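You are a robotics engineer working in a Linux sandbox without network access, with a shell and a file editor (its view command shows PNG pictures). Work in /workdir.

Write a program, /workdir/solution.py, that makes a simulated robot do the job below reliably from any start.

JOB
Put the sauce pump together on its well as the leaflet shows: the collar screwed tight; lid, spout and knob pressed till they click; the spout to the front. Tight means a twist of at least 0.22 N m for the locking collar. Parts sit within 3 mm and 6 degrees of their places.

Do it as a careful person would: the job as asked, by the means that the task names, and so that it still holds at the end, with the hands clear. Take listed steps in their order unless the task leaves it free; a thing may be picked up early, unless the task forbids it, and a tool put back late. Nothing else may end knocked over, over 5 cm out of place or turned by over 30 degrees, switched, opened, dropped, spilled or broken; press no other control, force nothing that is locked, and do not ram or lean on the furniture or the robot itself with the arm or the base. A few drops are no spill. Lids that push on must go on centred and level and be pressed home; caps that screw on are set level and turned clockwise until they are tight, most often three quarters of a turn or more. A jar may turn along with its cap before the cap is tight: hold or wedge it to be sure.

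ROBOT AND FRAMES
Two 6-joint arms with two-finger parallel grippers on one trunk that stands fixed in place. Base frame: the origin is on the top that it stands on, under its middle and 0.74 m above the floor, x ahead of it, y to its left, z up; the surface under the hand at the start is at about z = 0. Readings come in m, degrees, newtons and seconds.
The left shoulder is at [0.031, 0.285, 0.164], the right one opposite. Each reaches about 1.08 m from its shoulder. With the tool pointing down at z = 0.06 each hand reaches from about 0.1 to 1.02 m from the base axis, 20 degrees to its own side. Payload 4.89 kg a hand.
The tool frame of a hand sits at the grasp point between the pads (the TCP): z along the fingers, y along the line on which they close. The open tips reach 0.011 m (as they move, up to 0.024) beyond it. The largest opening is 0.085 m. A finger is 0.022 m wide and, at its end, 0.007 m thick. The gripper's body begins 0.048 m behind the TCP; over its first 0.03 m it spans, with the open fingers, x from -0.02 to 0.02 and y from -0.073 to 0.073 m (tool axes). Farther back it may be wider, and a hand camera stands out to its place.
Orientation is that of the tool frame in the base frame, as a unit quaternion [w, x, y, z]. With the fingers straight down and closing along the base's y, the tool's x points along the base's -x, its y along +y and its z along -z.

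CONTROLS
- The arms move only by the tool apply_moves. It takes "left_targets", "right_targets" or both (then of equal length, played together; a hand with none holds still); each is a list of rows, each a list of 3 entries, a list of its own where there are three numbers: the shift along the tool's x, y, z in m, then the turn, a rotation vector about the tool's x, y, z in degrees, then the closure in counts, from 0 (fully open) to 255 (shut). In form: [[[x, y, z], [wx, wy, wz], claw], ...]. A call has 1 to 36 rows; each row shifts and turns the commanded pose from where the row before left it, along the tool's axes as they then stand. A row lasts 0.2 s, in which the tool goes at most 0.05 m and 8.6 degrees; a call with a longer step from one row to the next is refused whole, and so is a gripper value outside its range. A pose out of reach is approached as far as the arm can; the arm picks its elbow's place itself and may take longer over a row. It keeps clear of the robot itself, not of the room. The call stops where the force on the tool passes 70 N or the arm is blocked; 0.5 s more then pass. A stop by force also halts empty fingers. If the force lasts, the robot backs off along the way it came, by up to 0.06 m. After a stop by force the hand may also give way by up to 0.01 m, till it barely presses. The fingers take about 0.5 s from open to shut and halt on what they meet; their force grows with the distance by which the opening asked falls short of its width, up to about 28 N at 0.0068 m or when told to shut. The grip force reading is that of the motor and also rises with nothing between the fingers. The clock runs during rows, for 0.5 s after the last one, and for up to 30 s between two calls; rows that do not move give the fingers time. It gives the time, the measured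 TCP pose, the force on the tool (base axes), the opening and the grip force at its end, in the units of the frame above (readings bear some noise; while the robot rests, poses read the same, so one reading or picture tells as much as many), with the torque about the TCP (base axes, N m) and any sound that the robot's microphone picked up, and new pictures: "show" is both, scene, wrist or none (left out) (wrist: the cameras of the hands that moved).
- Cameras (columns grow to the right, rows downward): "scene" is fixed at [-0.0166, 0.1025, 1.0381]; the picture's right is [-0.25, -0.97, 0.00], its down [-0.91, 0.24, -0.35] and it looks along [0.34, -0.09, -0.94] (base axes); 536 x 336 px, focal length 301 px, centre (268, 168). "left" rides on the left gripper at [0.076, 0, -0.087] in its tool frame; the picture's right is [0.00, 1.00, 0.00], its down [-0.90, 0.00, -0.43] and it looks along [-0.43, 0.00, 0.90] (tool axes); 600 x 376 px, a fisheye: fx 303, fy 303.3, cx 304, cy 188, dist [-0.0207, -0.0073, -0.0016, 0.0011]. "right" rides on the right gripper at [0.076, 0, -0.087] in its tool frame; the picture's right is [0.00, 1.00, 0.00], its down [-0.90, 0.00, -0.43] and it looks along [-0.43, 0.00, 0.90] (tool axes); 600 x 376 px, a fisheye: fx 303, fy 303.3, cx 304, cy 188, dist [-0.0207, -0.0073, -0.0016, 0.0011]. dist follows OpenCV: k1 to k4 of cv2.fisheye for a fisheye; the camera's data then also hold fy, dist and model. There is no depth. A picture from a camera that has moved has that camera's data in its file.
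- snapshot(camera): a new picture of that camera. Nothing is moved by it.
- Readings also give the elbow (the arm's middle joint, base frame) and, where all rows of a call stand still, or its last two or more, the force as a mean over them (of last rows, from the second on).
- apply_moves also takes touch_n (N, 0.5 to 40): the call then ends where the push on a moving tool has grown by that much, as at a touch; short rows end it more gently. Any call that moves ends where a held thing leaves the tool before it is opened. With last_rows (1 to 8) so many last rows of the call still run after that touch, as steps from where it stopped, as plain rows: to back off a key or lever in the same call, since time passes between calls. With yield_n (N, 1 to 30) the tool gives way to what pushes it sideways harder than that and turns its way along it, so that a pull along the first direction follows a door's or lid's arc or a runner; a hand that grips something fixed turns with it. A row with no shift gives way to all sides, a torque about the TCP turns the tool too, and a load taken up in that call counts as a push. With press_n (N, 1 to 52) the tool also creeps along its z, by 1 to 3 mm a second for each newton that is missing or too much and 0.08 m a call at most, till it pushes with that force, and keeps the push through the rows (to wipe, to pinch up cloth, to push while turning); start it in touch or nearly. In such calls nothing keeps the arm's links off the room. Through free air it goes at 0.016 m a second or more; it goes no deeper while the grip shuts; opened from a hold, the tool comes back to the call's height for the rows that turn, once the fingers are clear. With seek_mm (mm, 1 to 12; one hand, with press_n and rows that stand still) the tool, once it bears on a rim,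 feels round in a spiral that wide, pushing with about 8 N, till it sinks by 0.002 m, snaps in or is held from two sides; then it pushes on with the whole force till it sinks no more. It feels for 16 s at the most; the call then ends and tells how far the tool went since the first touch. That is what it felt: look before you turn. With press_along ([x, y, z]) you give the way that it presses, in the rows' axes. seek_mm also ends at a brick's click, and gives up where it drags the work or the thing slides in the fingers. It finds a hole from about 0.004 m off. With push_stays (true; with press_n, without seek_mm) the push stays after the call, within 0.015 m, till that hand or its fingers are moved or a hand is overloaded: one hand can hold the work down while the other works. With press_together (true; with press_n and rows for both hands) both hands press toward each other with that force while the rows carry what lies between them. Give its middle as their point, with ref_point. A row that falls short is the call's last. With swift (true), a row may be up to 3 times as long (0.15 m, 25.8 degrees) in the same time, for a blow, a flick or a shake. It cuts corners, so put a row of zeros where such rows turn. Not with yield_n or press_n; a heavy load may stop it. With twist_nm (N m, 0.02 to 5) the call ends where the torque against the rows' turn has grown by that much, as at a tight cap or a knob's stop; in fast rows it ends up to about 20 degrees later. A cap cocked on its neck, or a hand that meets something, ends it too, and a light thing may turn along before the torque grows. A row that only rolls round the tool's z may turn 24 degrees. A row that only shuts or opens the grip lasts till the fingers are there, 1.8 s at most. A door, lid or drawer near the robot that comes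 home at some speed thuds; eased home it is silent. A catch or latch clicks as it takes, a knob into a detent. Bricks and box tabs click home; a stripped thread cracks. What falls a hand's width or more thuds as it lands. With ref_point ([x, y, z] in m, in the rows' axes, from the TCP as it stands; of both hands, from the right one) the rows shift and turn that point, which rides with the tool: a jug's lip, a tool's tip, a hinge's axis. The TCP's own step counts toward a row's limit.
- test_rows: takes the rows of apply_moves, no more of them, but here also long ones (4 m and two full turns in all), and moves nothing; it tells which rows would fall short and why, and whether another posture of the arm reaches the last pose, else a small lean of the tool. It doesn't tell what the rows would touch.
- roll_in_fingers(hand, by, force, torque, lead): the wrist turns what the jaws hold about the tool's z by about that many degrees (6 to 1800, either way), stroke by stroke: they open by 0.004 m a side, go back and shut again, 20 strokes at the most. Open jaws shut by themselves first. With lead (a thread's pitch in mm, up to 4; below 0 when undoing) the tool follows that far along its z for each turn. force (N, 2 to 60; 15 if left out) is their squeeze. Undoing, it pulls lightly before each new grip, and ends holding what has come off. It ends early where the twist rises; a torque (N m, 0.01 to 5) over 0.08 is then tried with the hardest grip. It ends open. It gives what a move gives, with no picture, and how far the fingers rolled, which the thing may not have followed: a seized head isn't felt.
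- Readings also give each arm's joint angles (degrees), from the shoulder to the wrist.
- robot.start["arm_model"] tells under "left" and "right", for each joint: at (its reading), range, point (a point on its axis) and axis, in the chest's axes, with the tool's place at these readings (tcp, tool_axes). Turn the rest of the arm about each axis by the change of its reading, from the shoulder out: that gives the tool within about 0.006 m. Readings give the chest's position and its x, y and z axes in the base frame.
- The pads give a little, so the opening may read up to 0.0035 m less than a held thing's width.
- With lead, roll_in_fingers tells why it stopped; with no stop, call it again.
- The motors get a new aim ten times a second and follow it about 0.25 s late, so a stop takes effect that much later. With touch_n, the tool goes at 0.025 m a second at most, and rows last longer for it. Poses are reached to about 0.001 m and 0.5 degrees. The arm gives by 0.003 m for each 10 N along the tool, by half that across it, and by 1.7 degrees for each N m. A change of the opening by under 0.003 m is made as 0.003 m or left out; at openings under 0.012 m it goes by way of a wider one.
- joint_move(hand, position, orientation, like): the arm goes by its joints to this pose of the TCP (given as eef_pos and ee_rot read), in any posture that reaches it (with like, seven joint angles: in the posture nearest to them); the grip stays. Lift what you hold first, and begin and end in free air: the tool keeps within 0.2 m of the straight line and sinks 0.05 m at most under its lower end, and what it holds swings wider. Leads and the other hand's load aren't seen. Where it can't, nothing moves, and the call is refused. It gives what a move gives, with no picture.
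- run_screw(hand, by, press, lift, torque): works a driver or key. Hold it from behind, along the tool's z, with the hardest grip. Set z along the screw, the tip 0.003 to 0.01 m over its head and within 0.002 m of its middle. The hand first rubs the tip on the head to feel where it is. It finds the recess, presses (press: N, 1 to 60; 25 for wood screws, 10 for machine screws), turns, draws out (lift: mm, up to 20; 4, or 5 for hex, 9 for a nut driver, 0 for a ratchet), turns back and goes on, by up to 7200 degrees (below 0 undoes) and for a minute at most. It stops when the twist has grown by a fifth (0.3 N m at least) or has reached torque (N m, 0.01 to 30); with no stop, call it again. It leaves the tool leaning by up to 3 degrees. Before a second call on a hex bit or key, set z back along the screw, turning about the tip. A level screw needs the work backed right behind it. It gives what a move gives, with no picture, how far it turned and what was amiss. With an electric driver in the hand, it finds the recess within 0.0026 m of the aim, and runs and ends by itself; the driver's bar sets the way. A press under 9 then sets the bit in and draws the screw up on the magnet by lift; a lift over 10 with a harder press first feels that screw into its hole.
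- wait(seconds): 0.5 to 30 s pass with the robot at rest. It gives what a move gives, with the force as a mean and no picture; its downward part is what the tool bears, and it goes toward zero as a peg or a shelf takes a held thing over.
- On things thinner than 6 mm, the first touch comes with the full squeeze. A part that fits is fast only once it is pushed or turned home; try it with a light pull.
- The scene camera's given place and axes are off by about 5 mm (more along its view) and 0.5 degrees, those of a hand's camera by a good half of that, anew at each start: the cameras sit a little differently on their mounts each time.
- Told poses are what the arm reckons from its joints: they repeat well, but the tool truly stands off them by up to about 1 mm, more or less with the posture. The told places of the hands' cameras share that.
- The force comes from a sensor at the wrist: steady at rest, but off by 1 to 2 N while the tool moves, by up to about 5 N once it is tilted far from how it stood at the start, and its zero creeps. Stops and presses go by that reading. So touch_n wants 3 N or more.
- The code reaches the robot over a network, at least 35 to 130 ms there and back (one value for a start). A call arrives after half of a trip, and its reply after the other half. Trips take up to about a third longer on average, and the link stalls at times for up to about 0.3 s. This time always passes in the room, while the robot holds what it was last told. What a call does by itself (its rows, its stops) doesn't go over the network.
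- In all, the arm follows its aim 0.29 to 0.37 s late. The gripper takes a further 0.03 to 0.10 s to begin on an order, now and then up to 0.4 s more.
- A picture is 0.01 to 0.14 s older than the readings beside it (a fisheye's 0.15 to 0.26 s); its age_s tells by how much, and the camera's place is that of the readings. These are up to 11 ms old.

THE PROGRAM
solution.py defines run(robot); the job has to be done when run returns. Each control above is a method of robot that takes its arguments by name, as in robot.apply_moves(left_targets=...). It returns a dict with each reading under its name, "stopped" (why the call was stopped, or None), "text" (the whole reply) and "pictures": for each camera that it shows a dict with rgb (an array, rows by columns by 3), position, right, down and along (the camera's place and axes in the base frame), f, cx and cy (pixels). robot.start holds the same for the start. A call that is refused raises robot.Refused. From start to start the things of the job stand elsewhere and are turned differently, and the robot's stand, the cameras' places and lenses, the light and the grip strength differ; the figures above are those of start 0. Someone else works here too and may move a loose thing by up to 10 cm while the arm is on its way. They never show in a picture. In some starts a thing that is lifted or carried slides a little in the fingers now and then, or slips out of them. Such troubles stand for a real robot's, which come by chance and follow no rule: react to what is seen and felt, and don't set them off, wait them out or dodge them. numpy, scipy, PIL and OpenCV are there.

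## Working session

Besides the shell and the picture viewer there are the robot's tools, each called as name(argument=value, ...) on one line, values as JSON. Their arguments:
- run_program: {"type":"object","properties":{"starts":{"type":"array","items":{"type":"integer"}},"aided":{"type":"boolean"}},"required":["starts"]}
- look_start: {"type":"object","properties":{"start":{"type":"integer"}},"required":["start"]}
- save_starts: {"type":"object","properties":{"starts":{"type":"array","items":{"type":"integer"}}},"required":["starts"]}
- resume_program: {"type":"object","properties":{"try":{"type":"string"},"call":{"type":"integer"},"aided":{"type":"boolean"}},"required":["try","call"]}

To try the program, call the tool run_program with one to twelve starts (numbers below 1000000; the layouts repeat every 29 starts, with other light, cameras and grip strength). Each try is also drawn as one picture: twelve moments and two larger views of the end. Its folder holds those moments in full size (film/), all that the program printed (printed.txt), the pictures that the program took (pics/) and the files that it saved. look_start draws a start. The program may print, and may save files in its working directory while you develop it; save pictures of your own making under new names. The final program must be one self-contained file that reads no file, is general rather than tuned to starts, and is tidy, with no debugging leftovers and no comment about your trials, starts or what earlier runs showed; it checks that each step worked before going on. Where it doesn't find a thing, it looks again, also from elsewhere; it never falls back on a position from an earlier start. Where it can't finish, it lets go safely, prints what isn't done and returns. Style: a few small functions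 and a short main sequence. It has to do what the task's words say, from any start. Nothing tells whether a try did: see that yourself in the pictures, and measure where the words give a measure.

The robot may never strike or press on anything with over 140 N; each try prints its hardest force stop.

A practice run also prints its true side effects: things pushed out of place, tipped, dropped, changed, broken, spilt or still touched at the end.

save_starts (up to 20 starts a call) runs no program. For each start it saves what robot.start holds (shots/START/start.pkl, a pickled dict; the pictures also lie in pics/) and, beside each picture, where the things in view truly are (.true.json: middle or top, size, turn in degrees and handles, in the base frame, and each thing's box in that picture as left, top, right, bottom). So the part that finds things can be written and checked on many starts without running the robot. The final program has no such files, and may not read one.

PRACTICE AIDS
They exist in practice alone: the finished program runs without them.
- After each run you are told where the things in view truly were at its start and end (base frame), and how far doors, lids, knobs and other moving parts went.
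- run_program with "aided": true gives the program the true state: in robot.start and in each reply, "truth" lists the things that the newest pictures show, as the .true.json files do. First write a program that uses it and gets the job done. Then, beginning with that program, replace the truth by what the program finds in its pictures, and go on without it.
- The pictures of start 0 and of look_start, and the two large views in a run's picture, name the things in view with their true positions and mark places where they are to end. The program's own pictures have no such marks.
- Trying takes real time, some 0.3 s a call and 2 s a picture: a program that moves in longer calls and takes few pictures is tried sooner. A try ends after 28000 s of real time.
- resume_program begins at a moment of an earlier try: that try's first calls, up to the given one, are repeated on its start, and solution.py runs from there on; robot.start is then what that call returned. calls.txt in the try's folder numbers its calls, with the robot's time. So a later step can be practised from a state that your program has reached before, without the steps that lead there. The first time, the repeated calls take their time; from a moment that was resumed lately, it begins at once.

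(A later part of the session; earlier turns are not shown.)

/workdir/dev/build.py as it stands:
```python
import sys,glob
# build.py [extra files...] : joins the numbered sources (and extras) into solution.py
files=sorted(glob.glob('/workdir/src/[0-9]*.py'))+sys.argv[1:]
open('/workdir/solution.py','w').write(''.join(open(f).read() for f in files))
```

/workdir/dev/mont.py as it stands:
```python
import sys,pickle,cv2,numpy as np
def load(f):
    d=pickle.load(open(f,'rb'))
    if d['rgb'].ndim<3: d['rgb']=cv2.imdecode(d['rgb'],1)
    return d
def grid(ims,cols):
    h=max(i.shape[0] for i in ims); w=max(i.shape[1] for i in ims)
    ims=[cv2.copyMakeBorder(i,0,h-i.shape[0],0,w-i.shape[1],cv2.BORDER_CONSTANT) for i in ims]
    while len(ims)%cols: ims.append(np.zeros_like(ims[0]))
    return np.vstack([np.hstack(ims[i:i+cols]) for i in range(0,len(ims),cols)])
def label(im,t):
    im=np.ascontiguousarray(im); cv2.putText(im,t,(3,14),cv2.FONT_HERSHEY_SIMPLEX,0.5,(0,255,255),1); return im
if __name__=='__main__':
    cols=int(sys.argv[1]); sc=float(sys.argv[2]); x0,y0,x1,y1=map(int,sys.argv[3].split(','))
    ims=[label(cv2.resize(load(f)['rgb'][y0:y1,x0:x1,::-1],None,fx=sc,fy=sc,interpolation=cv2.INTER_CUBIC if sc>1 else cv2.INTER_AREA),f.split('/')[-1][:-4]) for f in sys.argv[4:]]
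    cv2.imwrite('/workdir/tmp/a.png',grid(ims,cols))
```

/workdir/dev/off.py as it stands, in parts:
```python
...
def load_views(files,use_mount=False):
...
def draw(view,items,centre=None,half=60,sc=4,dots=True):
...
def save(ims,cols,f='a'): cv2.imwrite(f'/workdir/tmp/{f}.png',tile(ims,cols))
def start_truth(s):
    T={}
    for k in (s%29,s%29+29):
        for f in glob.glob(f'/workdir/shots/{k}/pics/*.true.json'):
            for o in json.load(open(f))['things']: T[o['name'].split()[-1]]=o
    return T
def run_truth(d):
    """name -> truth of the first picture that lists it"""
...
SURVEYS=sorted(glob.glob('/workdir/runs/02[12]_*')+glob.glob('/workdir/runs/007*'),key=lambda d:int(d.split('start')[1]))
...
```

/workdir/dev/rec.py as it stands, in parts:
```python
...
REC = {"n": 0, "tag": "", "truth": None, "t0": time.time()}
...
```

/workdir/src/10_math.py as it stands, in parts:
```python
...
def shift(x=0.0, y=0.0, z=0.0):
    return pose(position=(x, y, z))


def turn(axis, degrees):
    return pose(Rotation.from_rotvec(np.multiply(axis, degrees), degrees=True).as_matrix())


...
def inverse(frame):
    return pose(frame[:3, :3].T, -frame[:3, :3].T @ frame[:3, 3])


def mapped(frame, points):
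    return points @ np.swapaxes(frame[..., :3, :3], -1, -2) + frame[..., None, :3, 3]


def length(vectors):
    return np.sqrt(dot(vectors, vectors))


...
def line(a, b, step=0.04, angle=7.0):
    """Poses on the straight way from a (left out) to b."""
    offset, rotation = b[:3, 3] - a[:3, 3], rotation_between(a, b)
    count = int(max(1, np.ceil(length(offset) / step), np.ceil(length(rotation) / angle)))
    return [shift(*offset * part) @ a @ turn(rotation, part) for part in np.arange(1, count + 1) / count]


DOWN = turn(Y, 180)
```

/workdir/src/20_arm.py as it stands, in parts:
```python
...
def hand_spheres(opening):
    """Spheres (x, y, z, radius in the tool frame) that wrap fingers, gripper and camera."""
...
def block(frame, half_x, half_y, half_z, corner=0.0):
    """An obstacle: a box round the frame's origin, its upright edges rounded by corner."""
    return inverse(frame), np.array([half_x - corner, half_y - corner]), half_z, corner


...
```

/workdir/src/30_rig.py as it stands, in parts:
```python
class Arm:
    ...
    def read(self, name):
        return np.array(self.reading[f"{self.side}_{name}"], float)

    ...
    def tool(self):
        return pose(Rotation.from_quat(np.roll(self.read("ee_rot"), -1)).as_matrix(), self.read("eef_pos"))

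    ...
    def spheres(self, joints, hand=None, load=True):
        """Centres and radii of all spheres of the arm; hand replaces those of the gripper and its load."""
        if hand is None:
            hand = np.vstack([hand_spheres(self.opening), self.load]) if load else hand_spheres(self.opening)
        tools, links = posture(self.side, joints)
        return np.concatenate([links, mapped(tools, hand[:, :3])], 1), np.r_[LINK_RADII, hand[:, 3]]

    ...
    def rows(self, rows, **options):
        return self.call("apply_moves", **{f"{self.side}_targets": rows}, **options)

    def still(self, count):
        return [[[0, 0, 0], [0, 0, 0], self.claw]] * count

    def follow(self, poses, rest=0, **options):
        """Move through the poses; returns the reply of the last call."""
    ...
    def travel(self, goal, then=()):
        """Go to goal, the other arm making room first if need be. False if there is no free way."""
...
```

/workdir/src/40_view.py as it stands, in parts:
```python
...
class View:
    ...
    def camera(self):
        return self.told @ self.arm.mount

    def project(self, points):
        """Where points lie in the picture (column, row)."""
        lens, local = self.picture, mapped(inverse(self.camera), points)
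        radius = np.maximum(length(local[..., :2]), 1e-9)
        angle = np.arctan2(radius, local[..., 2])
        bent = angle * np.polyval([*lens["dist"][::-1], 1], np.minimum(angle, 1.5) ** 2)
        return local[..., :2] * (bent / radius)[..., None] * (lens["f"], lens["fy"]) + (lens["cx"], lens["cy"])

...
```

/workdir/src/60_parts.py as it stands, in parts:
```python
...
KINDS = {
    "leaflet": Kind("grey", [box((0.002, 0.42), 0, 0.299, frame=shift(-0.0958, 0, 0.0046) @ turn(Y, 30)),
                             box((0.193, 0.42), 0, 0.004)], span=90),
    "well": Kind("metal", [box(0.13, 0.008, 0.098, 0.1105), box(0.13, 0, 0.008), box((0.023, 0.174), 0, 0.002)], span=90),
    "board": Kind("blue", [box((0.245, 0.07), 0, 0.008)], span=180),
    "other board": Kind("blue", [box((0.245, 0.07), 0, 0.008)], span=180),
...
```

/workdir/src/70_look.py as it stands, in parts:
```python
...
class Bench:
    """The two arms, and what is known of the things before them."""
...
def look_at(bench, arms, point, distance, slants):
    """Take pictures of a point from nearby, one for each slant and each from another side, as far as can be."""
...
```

View /workdir/tmp/a.png

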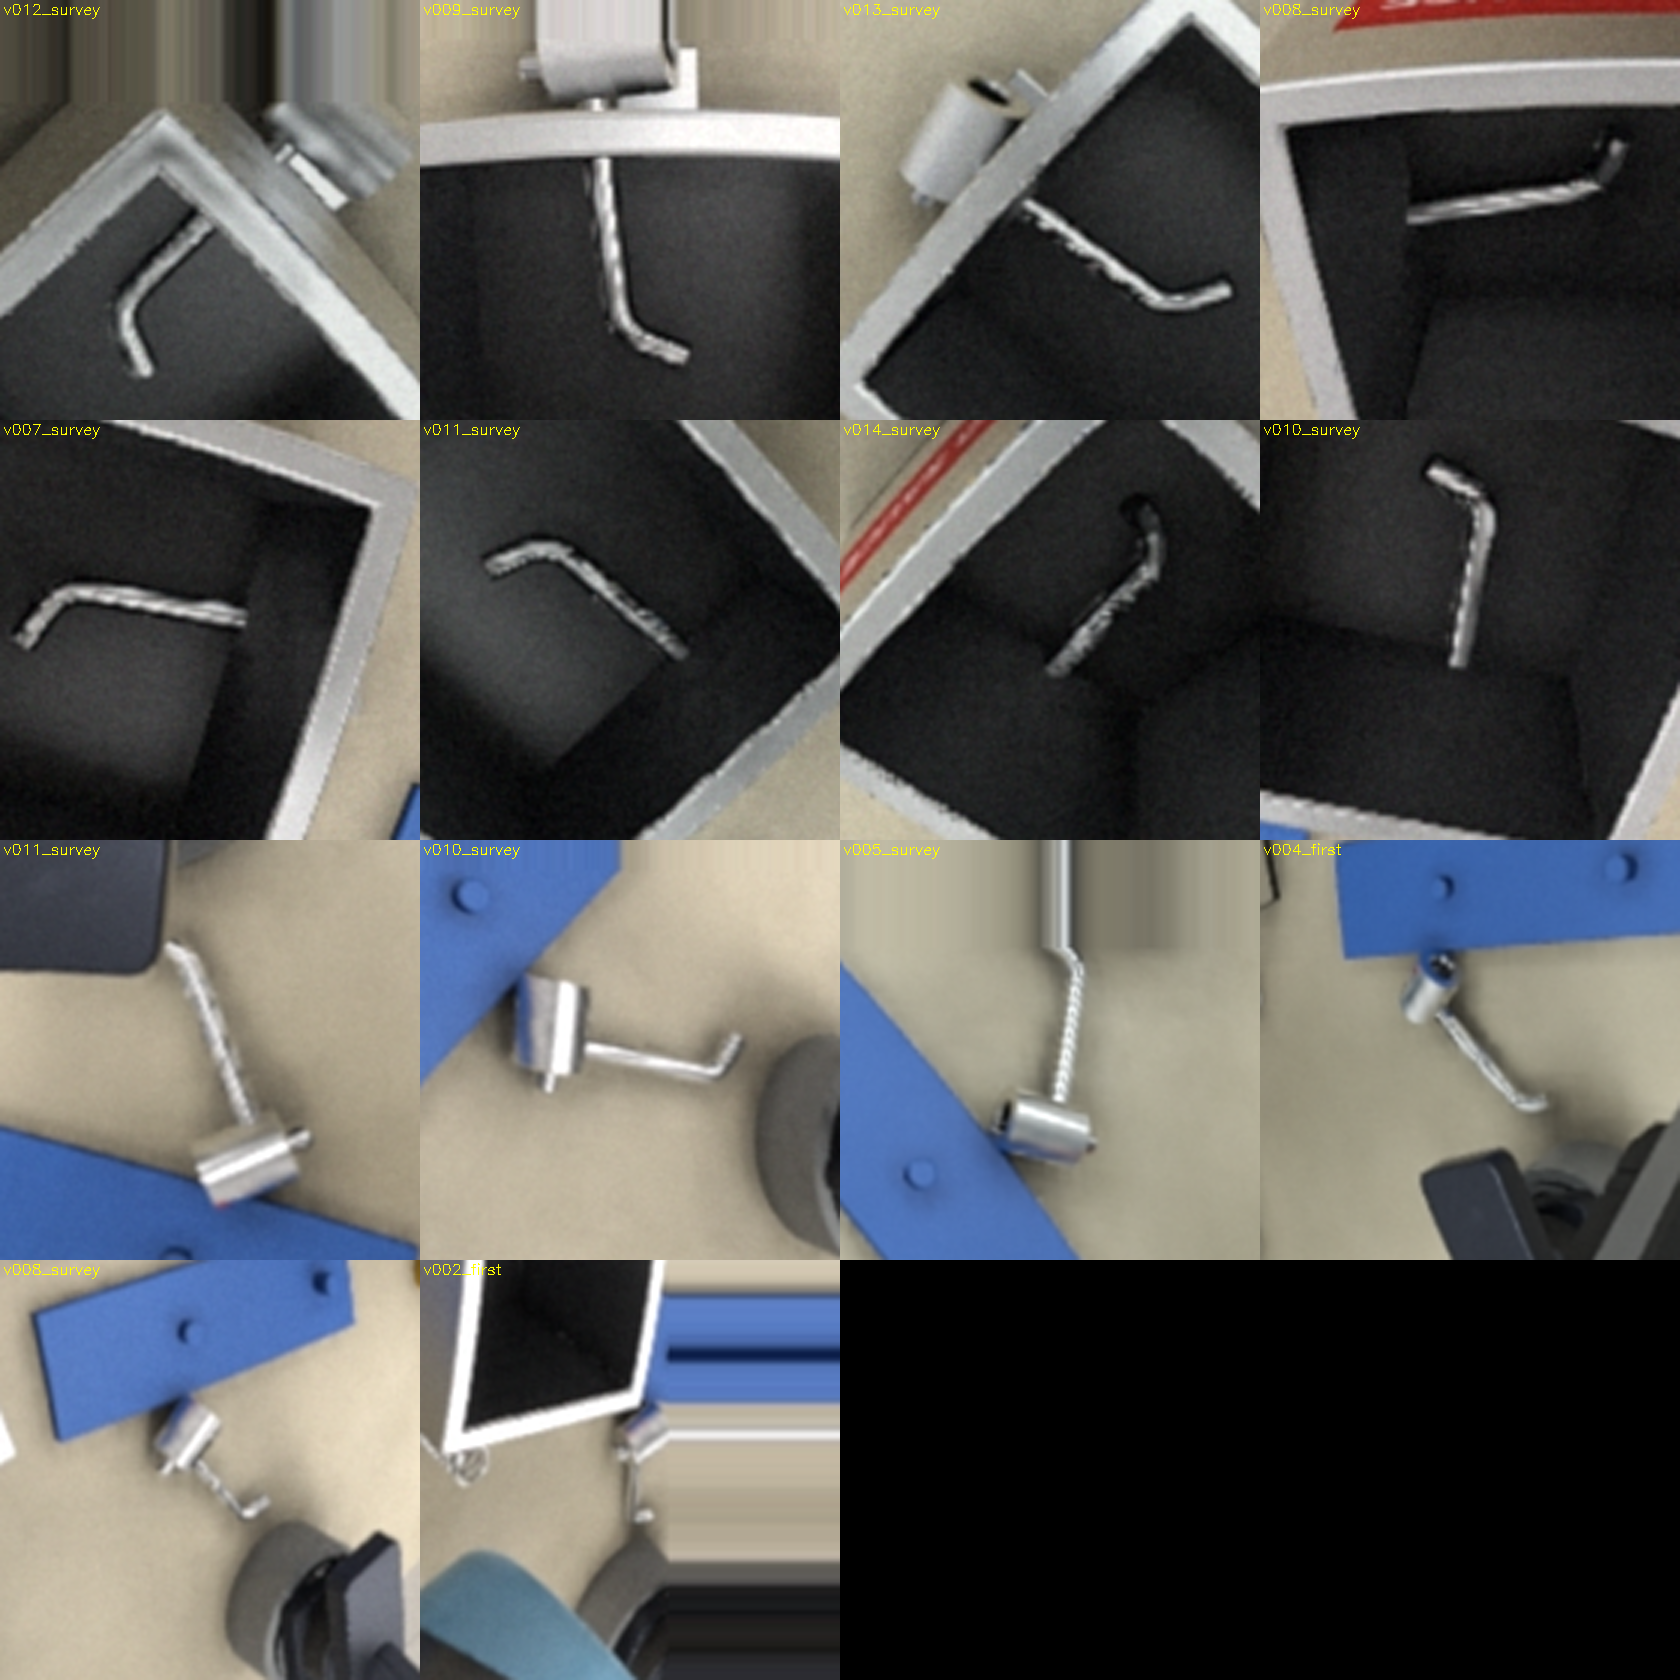

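```bash
cd /workdir
cat > dev/t23.py <<'EOF'
exec(open('/workdir/dev/off.py').read())
for d in SURVEYS+['runs/025_start16','runs/025_start27']:
    s=d.split('start')[1]
    T=run_truth(d)
    try: P=pickle.load(open(f'/workdir/tmp/found{s}.pkl','rb'))[0]
    except Exception: continue
    if 'well' not in P: continue
    w=P['well'][:2,3]; out=[]
    for n,o in T.items():
        if n in KINDS and n not in('well','leaflet'):
            r=np.array(o['centre'][:2])-w
            if np.abs(r).max()<.10: out.append((n,(r*1000).round(),o['foot_top_z'][0],o['tilt']))
    print(s,w.round(3),out)
EOF
python3 dev/t23.py; python3 - <<'EOF'
exec(open('/workdir/dev/off.py').read())
for s in (15,17,18,22,28):
    print(s,{n:(o['centre'],o['tilt']) for n,o in start_truth(s).items()})
EOF
```

```text
0 [0.31 0.  ] [('spring', array([ 56., 100.]), 0.0, 0)]
1 [0.309 0.146] []
2 [0.31  0.002] [('ring', array([ 91., -85.]), 0.0, 0), ('ball', array([25., 37.]), 0.008, 0)]
3 [0.309 0.251] []
4 [ 0.305 -0.051] [('ball', array([13.,  8.]), 0.008, 0)]
5 [0.256 0.047] []
6 [0.309 0.152] [('ball', array([ 55., -82.]), 0.0, 0)]
7 [0.308 0.25 ] [('ball', array([  7., -22.]), 0.008, 0)]
8 [0.313 0.152] []
9 [0.308 0.149] []
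10 [0.259 0.097] []
11 [0.257 0.051] [('ring', array([-98., -15.]), 0.0, 0)]
12 [ 0.307 -0.055] []
13 [ 0.308 -0.05 ] [('ball', array([ 89., -25.]), -0.001, 95)]
14 [0.308 0.051] []
16 [ 0.264 -0.202] []
19 [0.307 0.049] []
20 [0.309 0.255] [('spout', array([ 11., -47.]), -0.005, 102)]
21 [0.305 0.001] []
23 [ 0.306 -0.152] []
24 [0.259 0.149] []
25 [0.308 0.148] [('barrel', array([34., 94.]), 0.0, 0), ('ring', array([11.,  1.]), 0.008, 0), ('collar', array([-95., -84.]), 0.0, 0)]
26 [0.309 0.153] []
27 [0.305 0.151] [('ring', array([100.,  85.]), 0.0, 0)]
16 [ 0.264 -0.202] []
27 [0.305 0.151] [('ring', array([100.,  85.]), 0.0, 0)]
15 {'barrel': ([0.428, 0.119, 0.048], 0), 'ball': ([0.357, 0.381, 0.008], 0), 'spring': ([0.391, 0.185, 0.025], 0), 'plunger': ([0.221, 0.419, 0.061], 0), 'lid': ([0.343, -0.116, 0.017], 0), 'collar': ([0.306, -0.309, 0.013], 0), 'head': ([0.443, -0.359, 0.01], 90), 'knob': ([0.442, 0.008, 0.013], 0), 'leaflet': ([0.624, 0.058, 0.133], 0)}
17 {'barrel': ([0.382, 0.347, 0.048], 0), 'ball': ([0.194, 0.305, 0.008], 0), 'spring': ([0.282, 0.525, 0.025], 0), 'plunger': ([0.253, 0.454, 0.061], 0), 'ring': ([0.184, 0.149, 0.008], 0), 'lid': ([0.419, -0.06, 0.017], 0), 'collar': ([0.342, -0.224, 0.013], 0), 'head': ([0.091, -0.111, 0.01], 90), 'knob': ([0.429, 0.063, 0.013], 0), 'leaflet': ([0.579, 0.247, 0.133], 0), 'board': ([0.253, -0.11, 0.011], 0)}
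18 {'barrel': ([0.352, 0.202, 0.048], 0), 'ball': ([0.337, 0.442, 0.008], 0), 'spring': ([0.133, 0.045, 0.025], 0), 'plunger': ([0.257, 0.408, 0.061], 0), 'ring': ([0.084, -0.063, 0.008], 0), 'lid': ([0.392, -0.11, 0.017], 0), 'collar': ([0.166, -0.21, 0.013], 0), 'head': ([0.291, -0.37, 0.01], 90), 'knob': ([0.375, -0.288, 0.013], 0), 'leaflet': ([0.608, -0.084, 0.133], 0), 'board': ([0.253, -0.21, 0.011], 0)}
22 {'barrel': ([0.373, 0.323, 0.048], 0), 'ball': ([0.32, 0.457, 0.008], 0), 'spring': ([0.108, 0.266, 0.025], 0), 'plunger': ([0.287, 0.392, 0.061], 0), 'ring': ([0.137, 0.019, 0.008], 0), 'lid': ([0.401, -0.112, 0.017], 0), 'collar': ([0.166, -0.066, 0.013], 0), 'head': ([0.312, -0.335, 0.01], 90), 'knob': ([0.442, -0.286, 0.013], 0), 'leaflet': ([0.609, 0.082, 0.133], 0)}
28 {'barrel': ([0.1, -0.034, 0.048], 0), 'ball': ([0.294, 0.344, 0.008], 0), 'spring': ([0.249, 0.362, 0.025], 0), 'plunger': ([0.326, 0.269, 0.061], 0), 'ring': ([0.128, -0.114, 0.008], 0), 'lid': ([0.387, -0.239, 0.017], 0), 'collar': ([0.528, -0.34, 0.013], 0), 'head': ([0.322, -0.505, 0.01], 90), 'knob': ([0.184, -0.062, 0.013], 0), 'leaflet': ([0.602, -0.049, 0.133], 0), 'board': ([0.253, -0.31, 0.011], 0)}
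```

```bash
cd /workdir && cat > dev/e11.py <<'EOF'

def run(robot):
    bench = Bench(robot); L, R = bench.arms
    M = pickle.load(open('/workdir/tmp/mount0.pkl', 'rb'))
    for a in bench.arms: a.mount = M[a.side]
    bench.obstacles["leaflet"] = [block(shift(0.7, 0, 0.13), 0.2, 0.65, 0.14)]
    bench.obstacles["floor"] = [block(shift(0.42, 0, 0.05), 0.2, 0.3, 0.06)]
    W = shift(0.308, 0, 0)
    arm = R
    for opening in (0.024, 0.036):
        arm.claw = int(255 * (1 - opening / 0.0853)); arm.rows(arm.still(2))
        bench.obstacles["floor"] = [block(shift(0.42, 0, 0.05), 0.2, 0.3, 0.06)]
        top = shift(0.308, 0, 0.2) @ turn(Z, 90) @ DOWN
        print(arm.travel(top), arm.opening)
        REC["tag"] = "hand"
        for yaw in (0, 90):
            arm.travel(shift(0.308, 0, 0.2) @ turn(Z, yaw) @ DOWN)
            look_at(bench, [L], np.array([0.308, 0, 0.24]), 0.25, (85,))
        L.travel(shift(0.35, 0.4, 0.35) @ DOWN)
        probes = [(0, 0, d) for d in (0, 0.006, 0.012, 0.018, 0.024, 0.03)] + [(45, 0, d) for d in (0, 0.007, 0.014, 0.021, 0.028)] + [(45, d, 0) for d in (-0.03, -0.02, -0.01, 0.01, 0.02, 0.03)]
        for yaw, dx, dy in probes[::1 if opening < 0.03 else 2]:
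            T = W @ turn(Z, yaw) @ shift(z=0.13) @ DOWN @ shift(dx, dy)
            arm.follow(line(arm.tool, T), rest=3)
            arm.follow([T], rest=2)
            r = arm.follow(line(T, shift(z=-0.097) @ T, 0.003), touch_n=3)
            rel = inverse(W @ turn(Z, yaw) @ DOWN) @ arm.tool
            print(opening, yaw, dx, dy, '->', (rel[:3, 3] * 1000).round(1), bool(r['stopped']), (arm.read('force') @ arm.tool[:3, :3]).round(), round(arm.opening, 4))
            arm.follow(line(arm.tool, T, 0.02))
EOF
python3 - <<'EOF'
import re
s=open('/workdir/src/70_look.py').read()
print(s.count('good &= eye[2]'))
EOF
sed -i 's/            look_at(bench, \[L\], np.array(\[0.308, 0, 0.24\]), 0.25, (85,))/            L.travel(shift(0.308, 0, 0.24) @ turn(Z, 270) @ DOWN @ turn(Y, -75) @ shift(z=-0.25) @ turn(Y, 16) @ shift(*-CAMERA[:3, 3])); bench.view(L)/' dev/e11.py; python3 dev/build.py dev/rec.py dev/e11.py && python3 dev/fake.py 0 | head -5
```

```text
1
True 0.024
0.024 0 0 0 -> [  0.  -0. -33.] False [0. 0. 0.] 0.024
0.024 0 0 0.006 -> [  0.   6. -33.] False [0. 0. 0.] 0.024
0.024 0 0 0.012 -> [  0.  12. -33.] False [0. 0. 0.] 0.024
0.024 0 0 0.018 -> [  0.  18. -33.] False [0. 0. 0.] 0.024
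```

run_program(starts=[0], aided=true)

```text
start 0: the program ran to its end; ended at 319 s after 122 calls; force stops 0; side effects: pump plunger is still touched; picture: runs/026_start0/film.png
truly, at the start (base frame, m): pump barrel middle [0.37, 0.299, 0.048], turned 31.0 degrees; pump spring middle [0.366, 0.1, 0.025], turned -179.0 degrees; pump plunger middle [0.136, 0.312, 0.061], turned -58.0 degrees; portion ring middle [0.133, -0.072, 0.008], turned -16.0 degrees; well lid middle [0.394, -0.158, 0.017], turned 53.0 degrees; locking collar middle [0.164, 0.016, 0.013], turned -168.0 degrees; spout head middle [0.329, -0.295, 0.01], turned 76.0 degrees; pump knob middle [0.371, -0.424, 0.013], turned 164.0 degrees; leaflet middle [0.604, -0.02, 0.133], turned -88.0 degrees
truly, at the end (base frame, m): pump barrel middle [0.37, 0.299, 0.048], turned 31.0 degrees; valve ball middle [0.269, -0.114, 0.008], turned 93.0 degrees; pump spring middle [0.366, 0.1, 0.025], turned -179.0 degrees; pump plunger middle [0.161, 0.324, 0.061], turned -58.0 degrees; portion ring middle [0.133, -0.072, 0.008], turned -16.0 degrees; well lid middle [0.394, -0.158, 0.017], turned 53.0 degrees; locking collar middle [0.164, 0.016, 0.013], turned -168.0 degrees; spout head middle [0.329, -0.295, 0.01], turned 76.0 degrees; drying board middle [0.253, -0.26, 0.011], turned -90.0 degrees; drying board middle [0.189, 0.241, 0.013], turned -60.0 degrees; leaflet middle [0.604, -0.02, 0.133], turned -88.0 degrees
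True 0.0235
0.024 0 0 0 -> [  0.    0.5 -52.8] True [-0. -0. -1.] 0.0235
0.024 0 0 0.006 -> [  0.    6.  -64.1] True [ 0. -0.  0.] 0.0235
0.024 0 0 0.012 -> [ -0.4  11.7 -75.5] True [ 0. -1. -0.] 0.0235
0.024 0 0 0.018 -> [  0.2  17.7 -80.2] True [-0. -1. -1.] 0.0235
0.024 0 0 0.024 -> [  0.2  24.6 -83.6] True [ 1. -1. -1.] 0.0235
0.024 0 0 0.03 -> [ -0.3  29.2 -91.8] True [ 0. -0.  0.] 0.0235
0.024 45 0 0 -> [  0.5   0.1 -34.2] False [ 0.  0. -0.] 0.0235
0.024 45 0 0.007 -> [ -0.7   6.8 -42.8] True [-0. -0. -0.] 0.0235
0.024 45 0 0.014 -> [  0.   14.  -58.9] True [ 0. -1. -1.] 0.0235
0.024 45 0 0.021 -> [ -0.1  20.1 -70.5] True [-1. -2.  1.] 0.0232
0.024 45 0 0.028 -> [  0.6  28.3 -79.1] True [ 1. -1. -1.] 0.0235
0.024 45 -0.03 0 -> [-30.7   0.  -79.7] True [ 0.  1. -1.] 0.0235
0.024 45 -0.02 0 -> [-20.    0.4 -71.8] True [ 0.  0. -0.] 0.0235
0.024 45 -0.01 0 -> [ -9.1   0.  -48. ] True [ 1. -1. -1.] 0.0235
0.024 45 0.01 0 -> [  9.5   0.5 -49. ] True [-3.  1. -0.] 0.0235
0.024 45 0.02 0 -> [ 18.3   0.1 -68. ] True [-5. -1.  0.] 0.0232
0.024 45 0.03 0 -> [ 29.8   0.1 -79.1] True [-0.  0. -1.] 0.0235
True 0.0357
0.036 0 0 0 -> [ -0.3   0.1 -59.5] True [-0.  2. -0.] 0.0357
0.036 0 0 0.012 -> [  0.4  11.5 -79.3] True [-1. -1. -1.] 0.0357
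0.036 0 0 0.024 -> [   0.2   23.6 -112.4] True [-0. -0. -0.] 0.0357
0.036 45 0 0 -> [ -0.8   0.6 -34.3] False [-0.  0. -1.] 0.0357
0.036 45 0 0.014 -> [ -0.1  14.1 -68.2] True [-2. -2. -0.] 0.0357
0.036 45 0 0.028 -> [ -0.2  27.6 -79.2] True [-1. -1. -1.] 0.0357
0.036 45 -0.02 0 -> [-19.8   0.3 -78.1] True [ 0. -0. -1.] 0.0357
0.036 45 0.01 0 -> [  9.6   0.6 -57.6] True [-0. -1. -0.] 0.0357
0.036 45 0.03 0 -> [ 30.   -0.3 -80.6] True [-1. -0. -1.] 0.0357
```

```bash
cd /workdir && cat > dev/t24.py <<'EOF'
exec(open('/workdir/dev/off.py').read())
ims=[]
for f in sorted(glob.glob('runs/026_start0/v*.pkl')):
    v=load_views([f],True)[0]; o=v.arm.other; T=o.tool
    c=mapped(T,np.array([[0,0,-.045]]))[0]; half=85; sc=5
    im=draw(v,[],c,half,sc); im=(255*(im/255.)**.55).astype(np.uint8); p0=v.project(c[None])[0]; x0,y0=int(p0[0]-half),int(p0[1]-half)
    for s in hand_spheres(o.opening):
        w=mapped(T,s[None,:3]); q=(v.project(w)[0]-(x0,y0)+.5)*sc-.5
        cv2.circle(im,(int(q[0]),int(q[1])),int(s[3]/length(w[0]-v.camera[:3,3])*303*sc),(0,255,0),1,cv2.LINE_AA)
    ims.append(im)
save(ims,2)
EOF
python3 dev/t24.py
```

```text
(no output)
```

View /workdir/tmp/a.png

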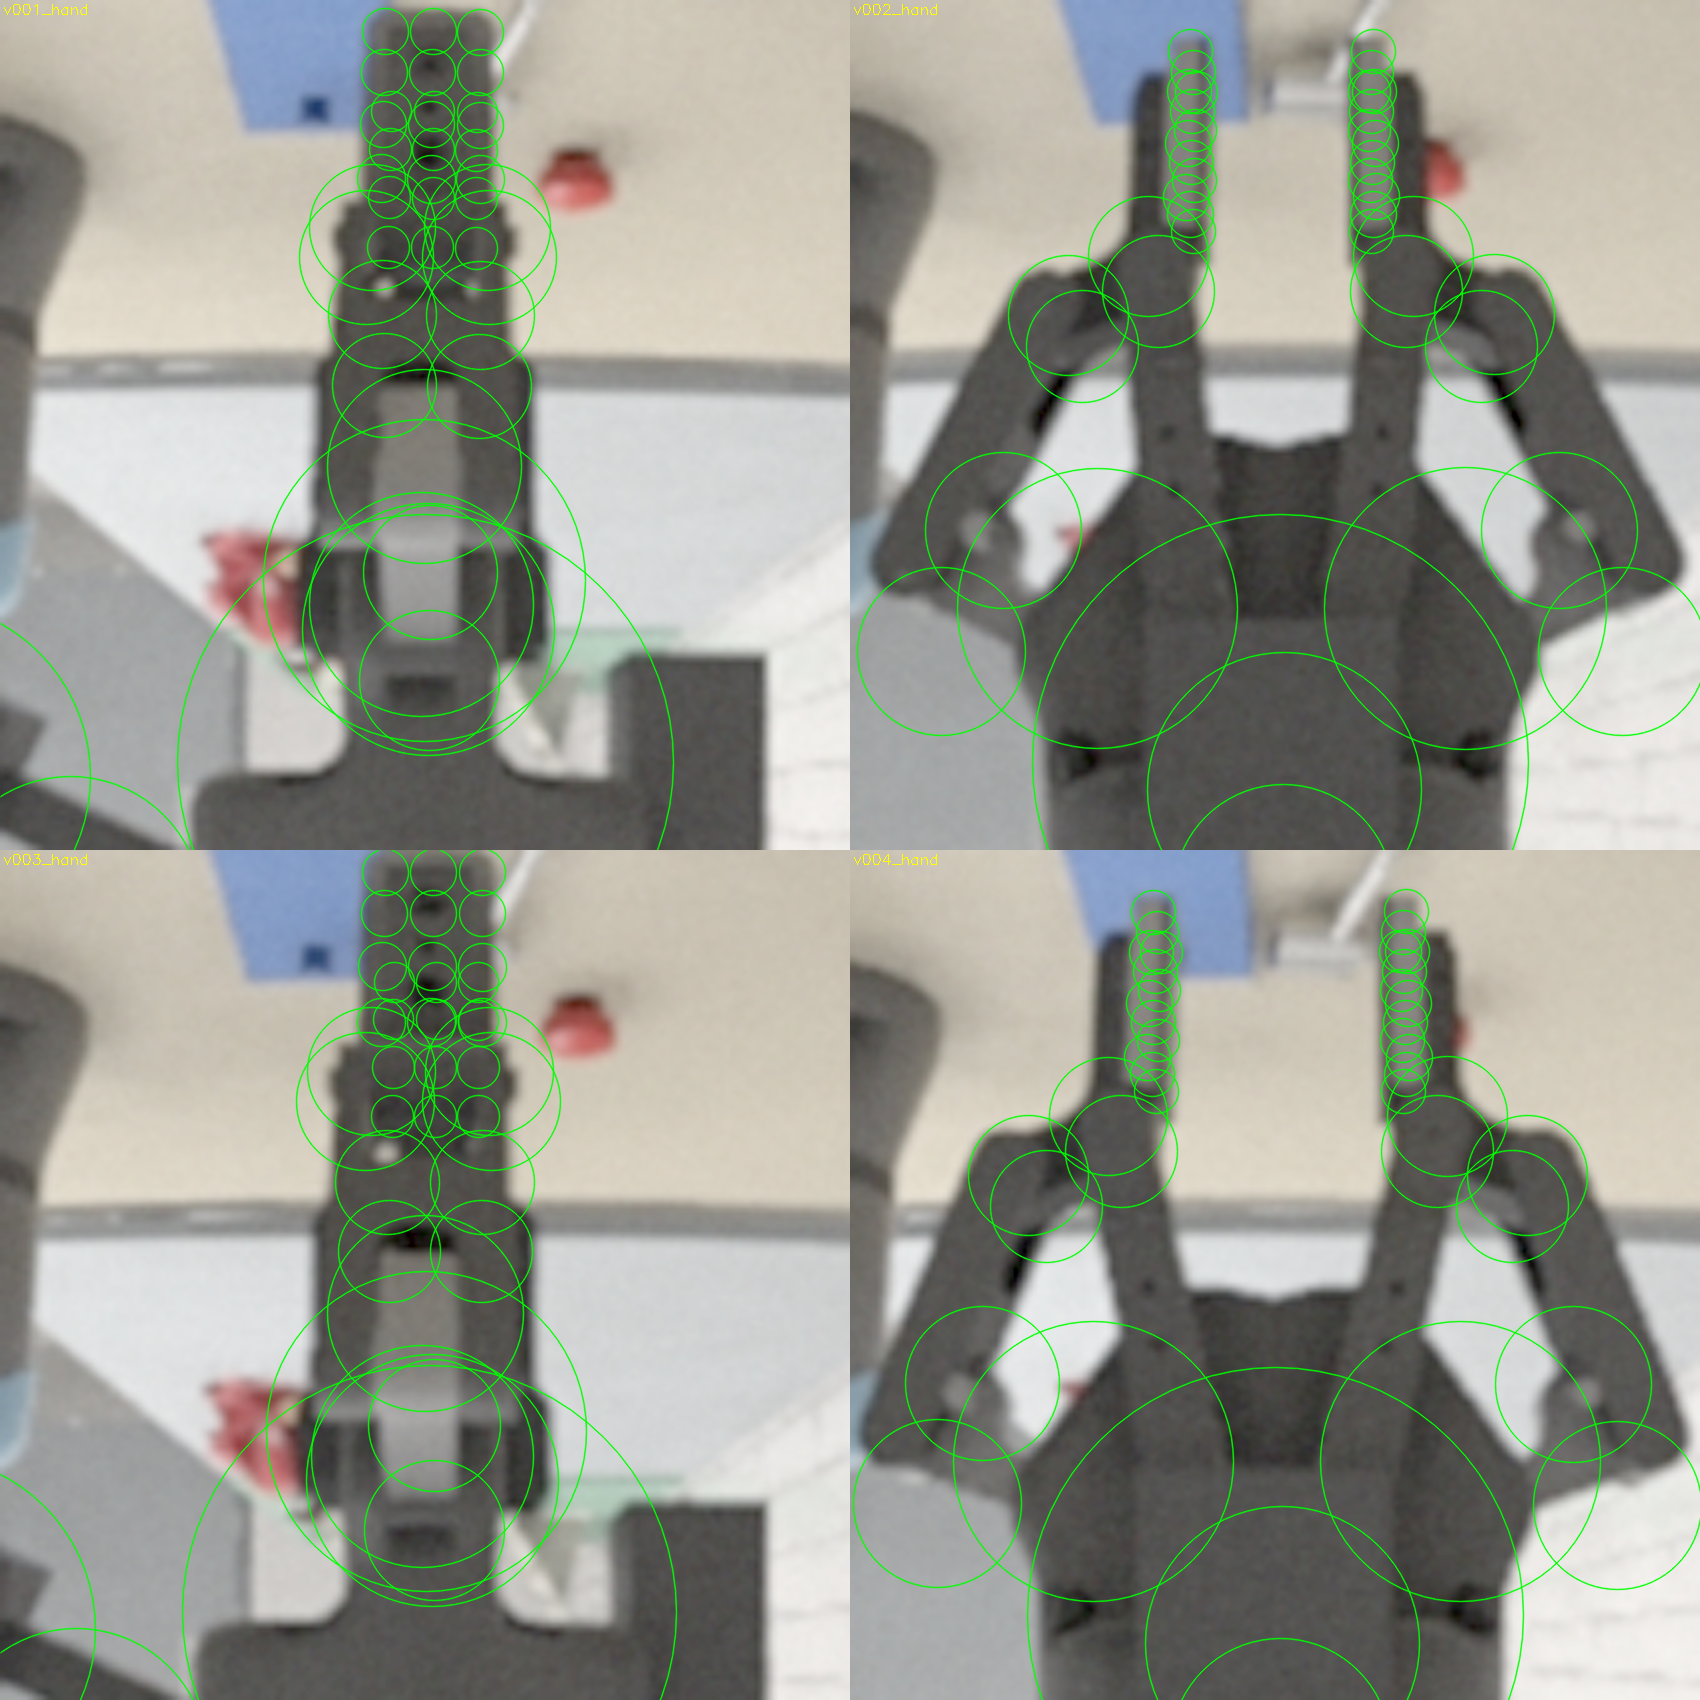

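```bash
cd /workdir && cat > dev/t24.py <<'EOF'
exec(open('/workdir/dev/off.py').read())
ims=[]
for f in sorted(glob.glob('runs/026_start0/v*.pkl'))[:2]:
    v=load_views([f],True)[0]; o=v.arm.other; T=o.tool
    c=mapped(T,np.array([[0,0,-.085]]))[0]; half=150; sc=3
    im=draw(v,[],c,half,sc); im=(255*(im/255.)**.55).astype(np.uint8); p0=v.project(c[None])[0]; x0,y0=int(p0[0]-half),int(p0[1]-half)
    C,R=o.spheres(o.joints,load=False)
    for w,r in zip(C[0][-len(hand_spheres(0))-5:],R[-len(hand_spheres(0))-5:]):
        w=w[None]; q=(v.project(w)[0]-(x0,y0)+.5)*sc-.5
        cv2.circle(im,(int(q[0]),int(q[1])),int(r/length(w[0]-v.camera[:3,3])*303*sc),(0,255,0),1,cv2.LINE_AA)
    ims.append(im); print(inverse(T)@v.camera)
save(ims,2)
EOF
python3 dev/t24.py
```

```text
[[-0.9999 -0.0094 -0.0048 -0.003 ]
 [ 0.0057 -0.0988 -0.9951  0.2436]
 [ 0.0089 -0.9951  0.0989 -0.1071]
 [ 0.      0.      0.      1.    ]]
[[-0.0016  0.0882  0.9961 -0.2436]
 [-1.     -0.0002 -0.0015 -0.0022]
 [ 0.     -0.9961  0.0882 -0.1053]
 [ 0.      0.      0.      1.    ]]
```

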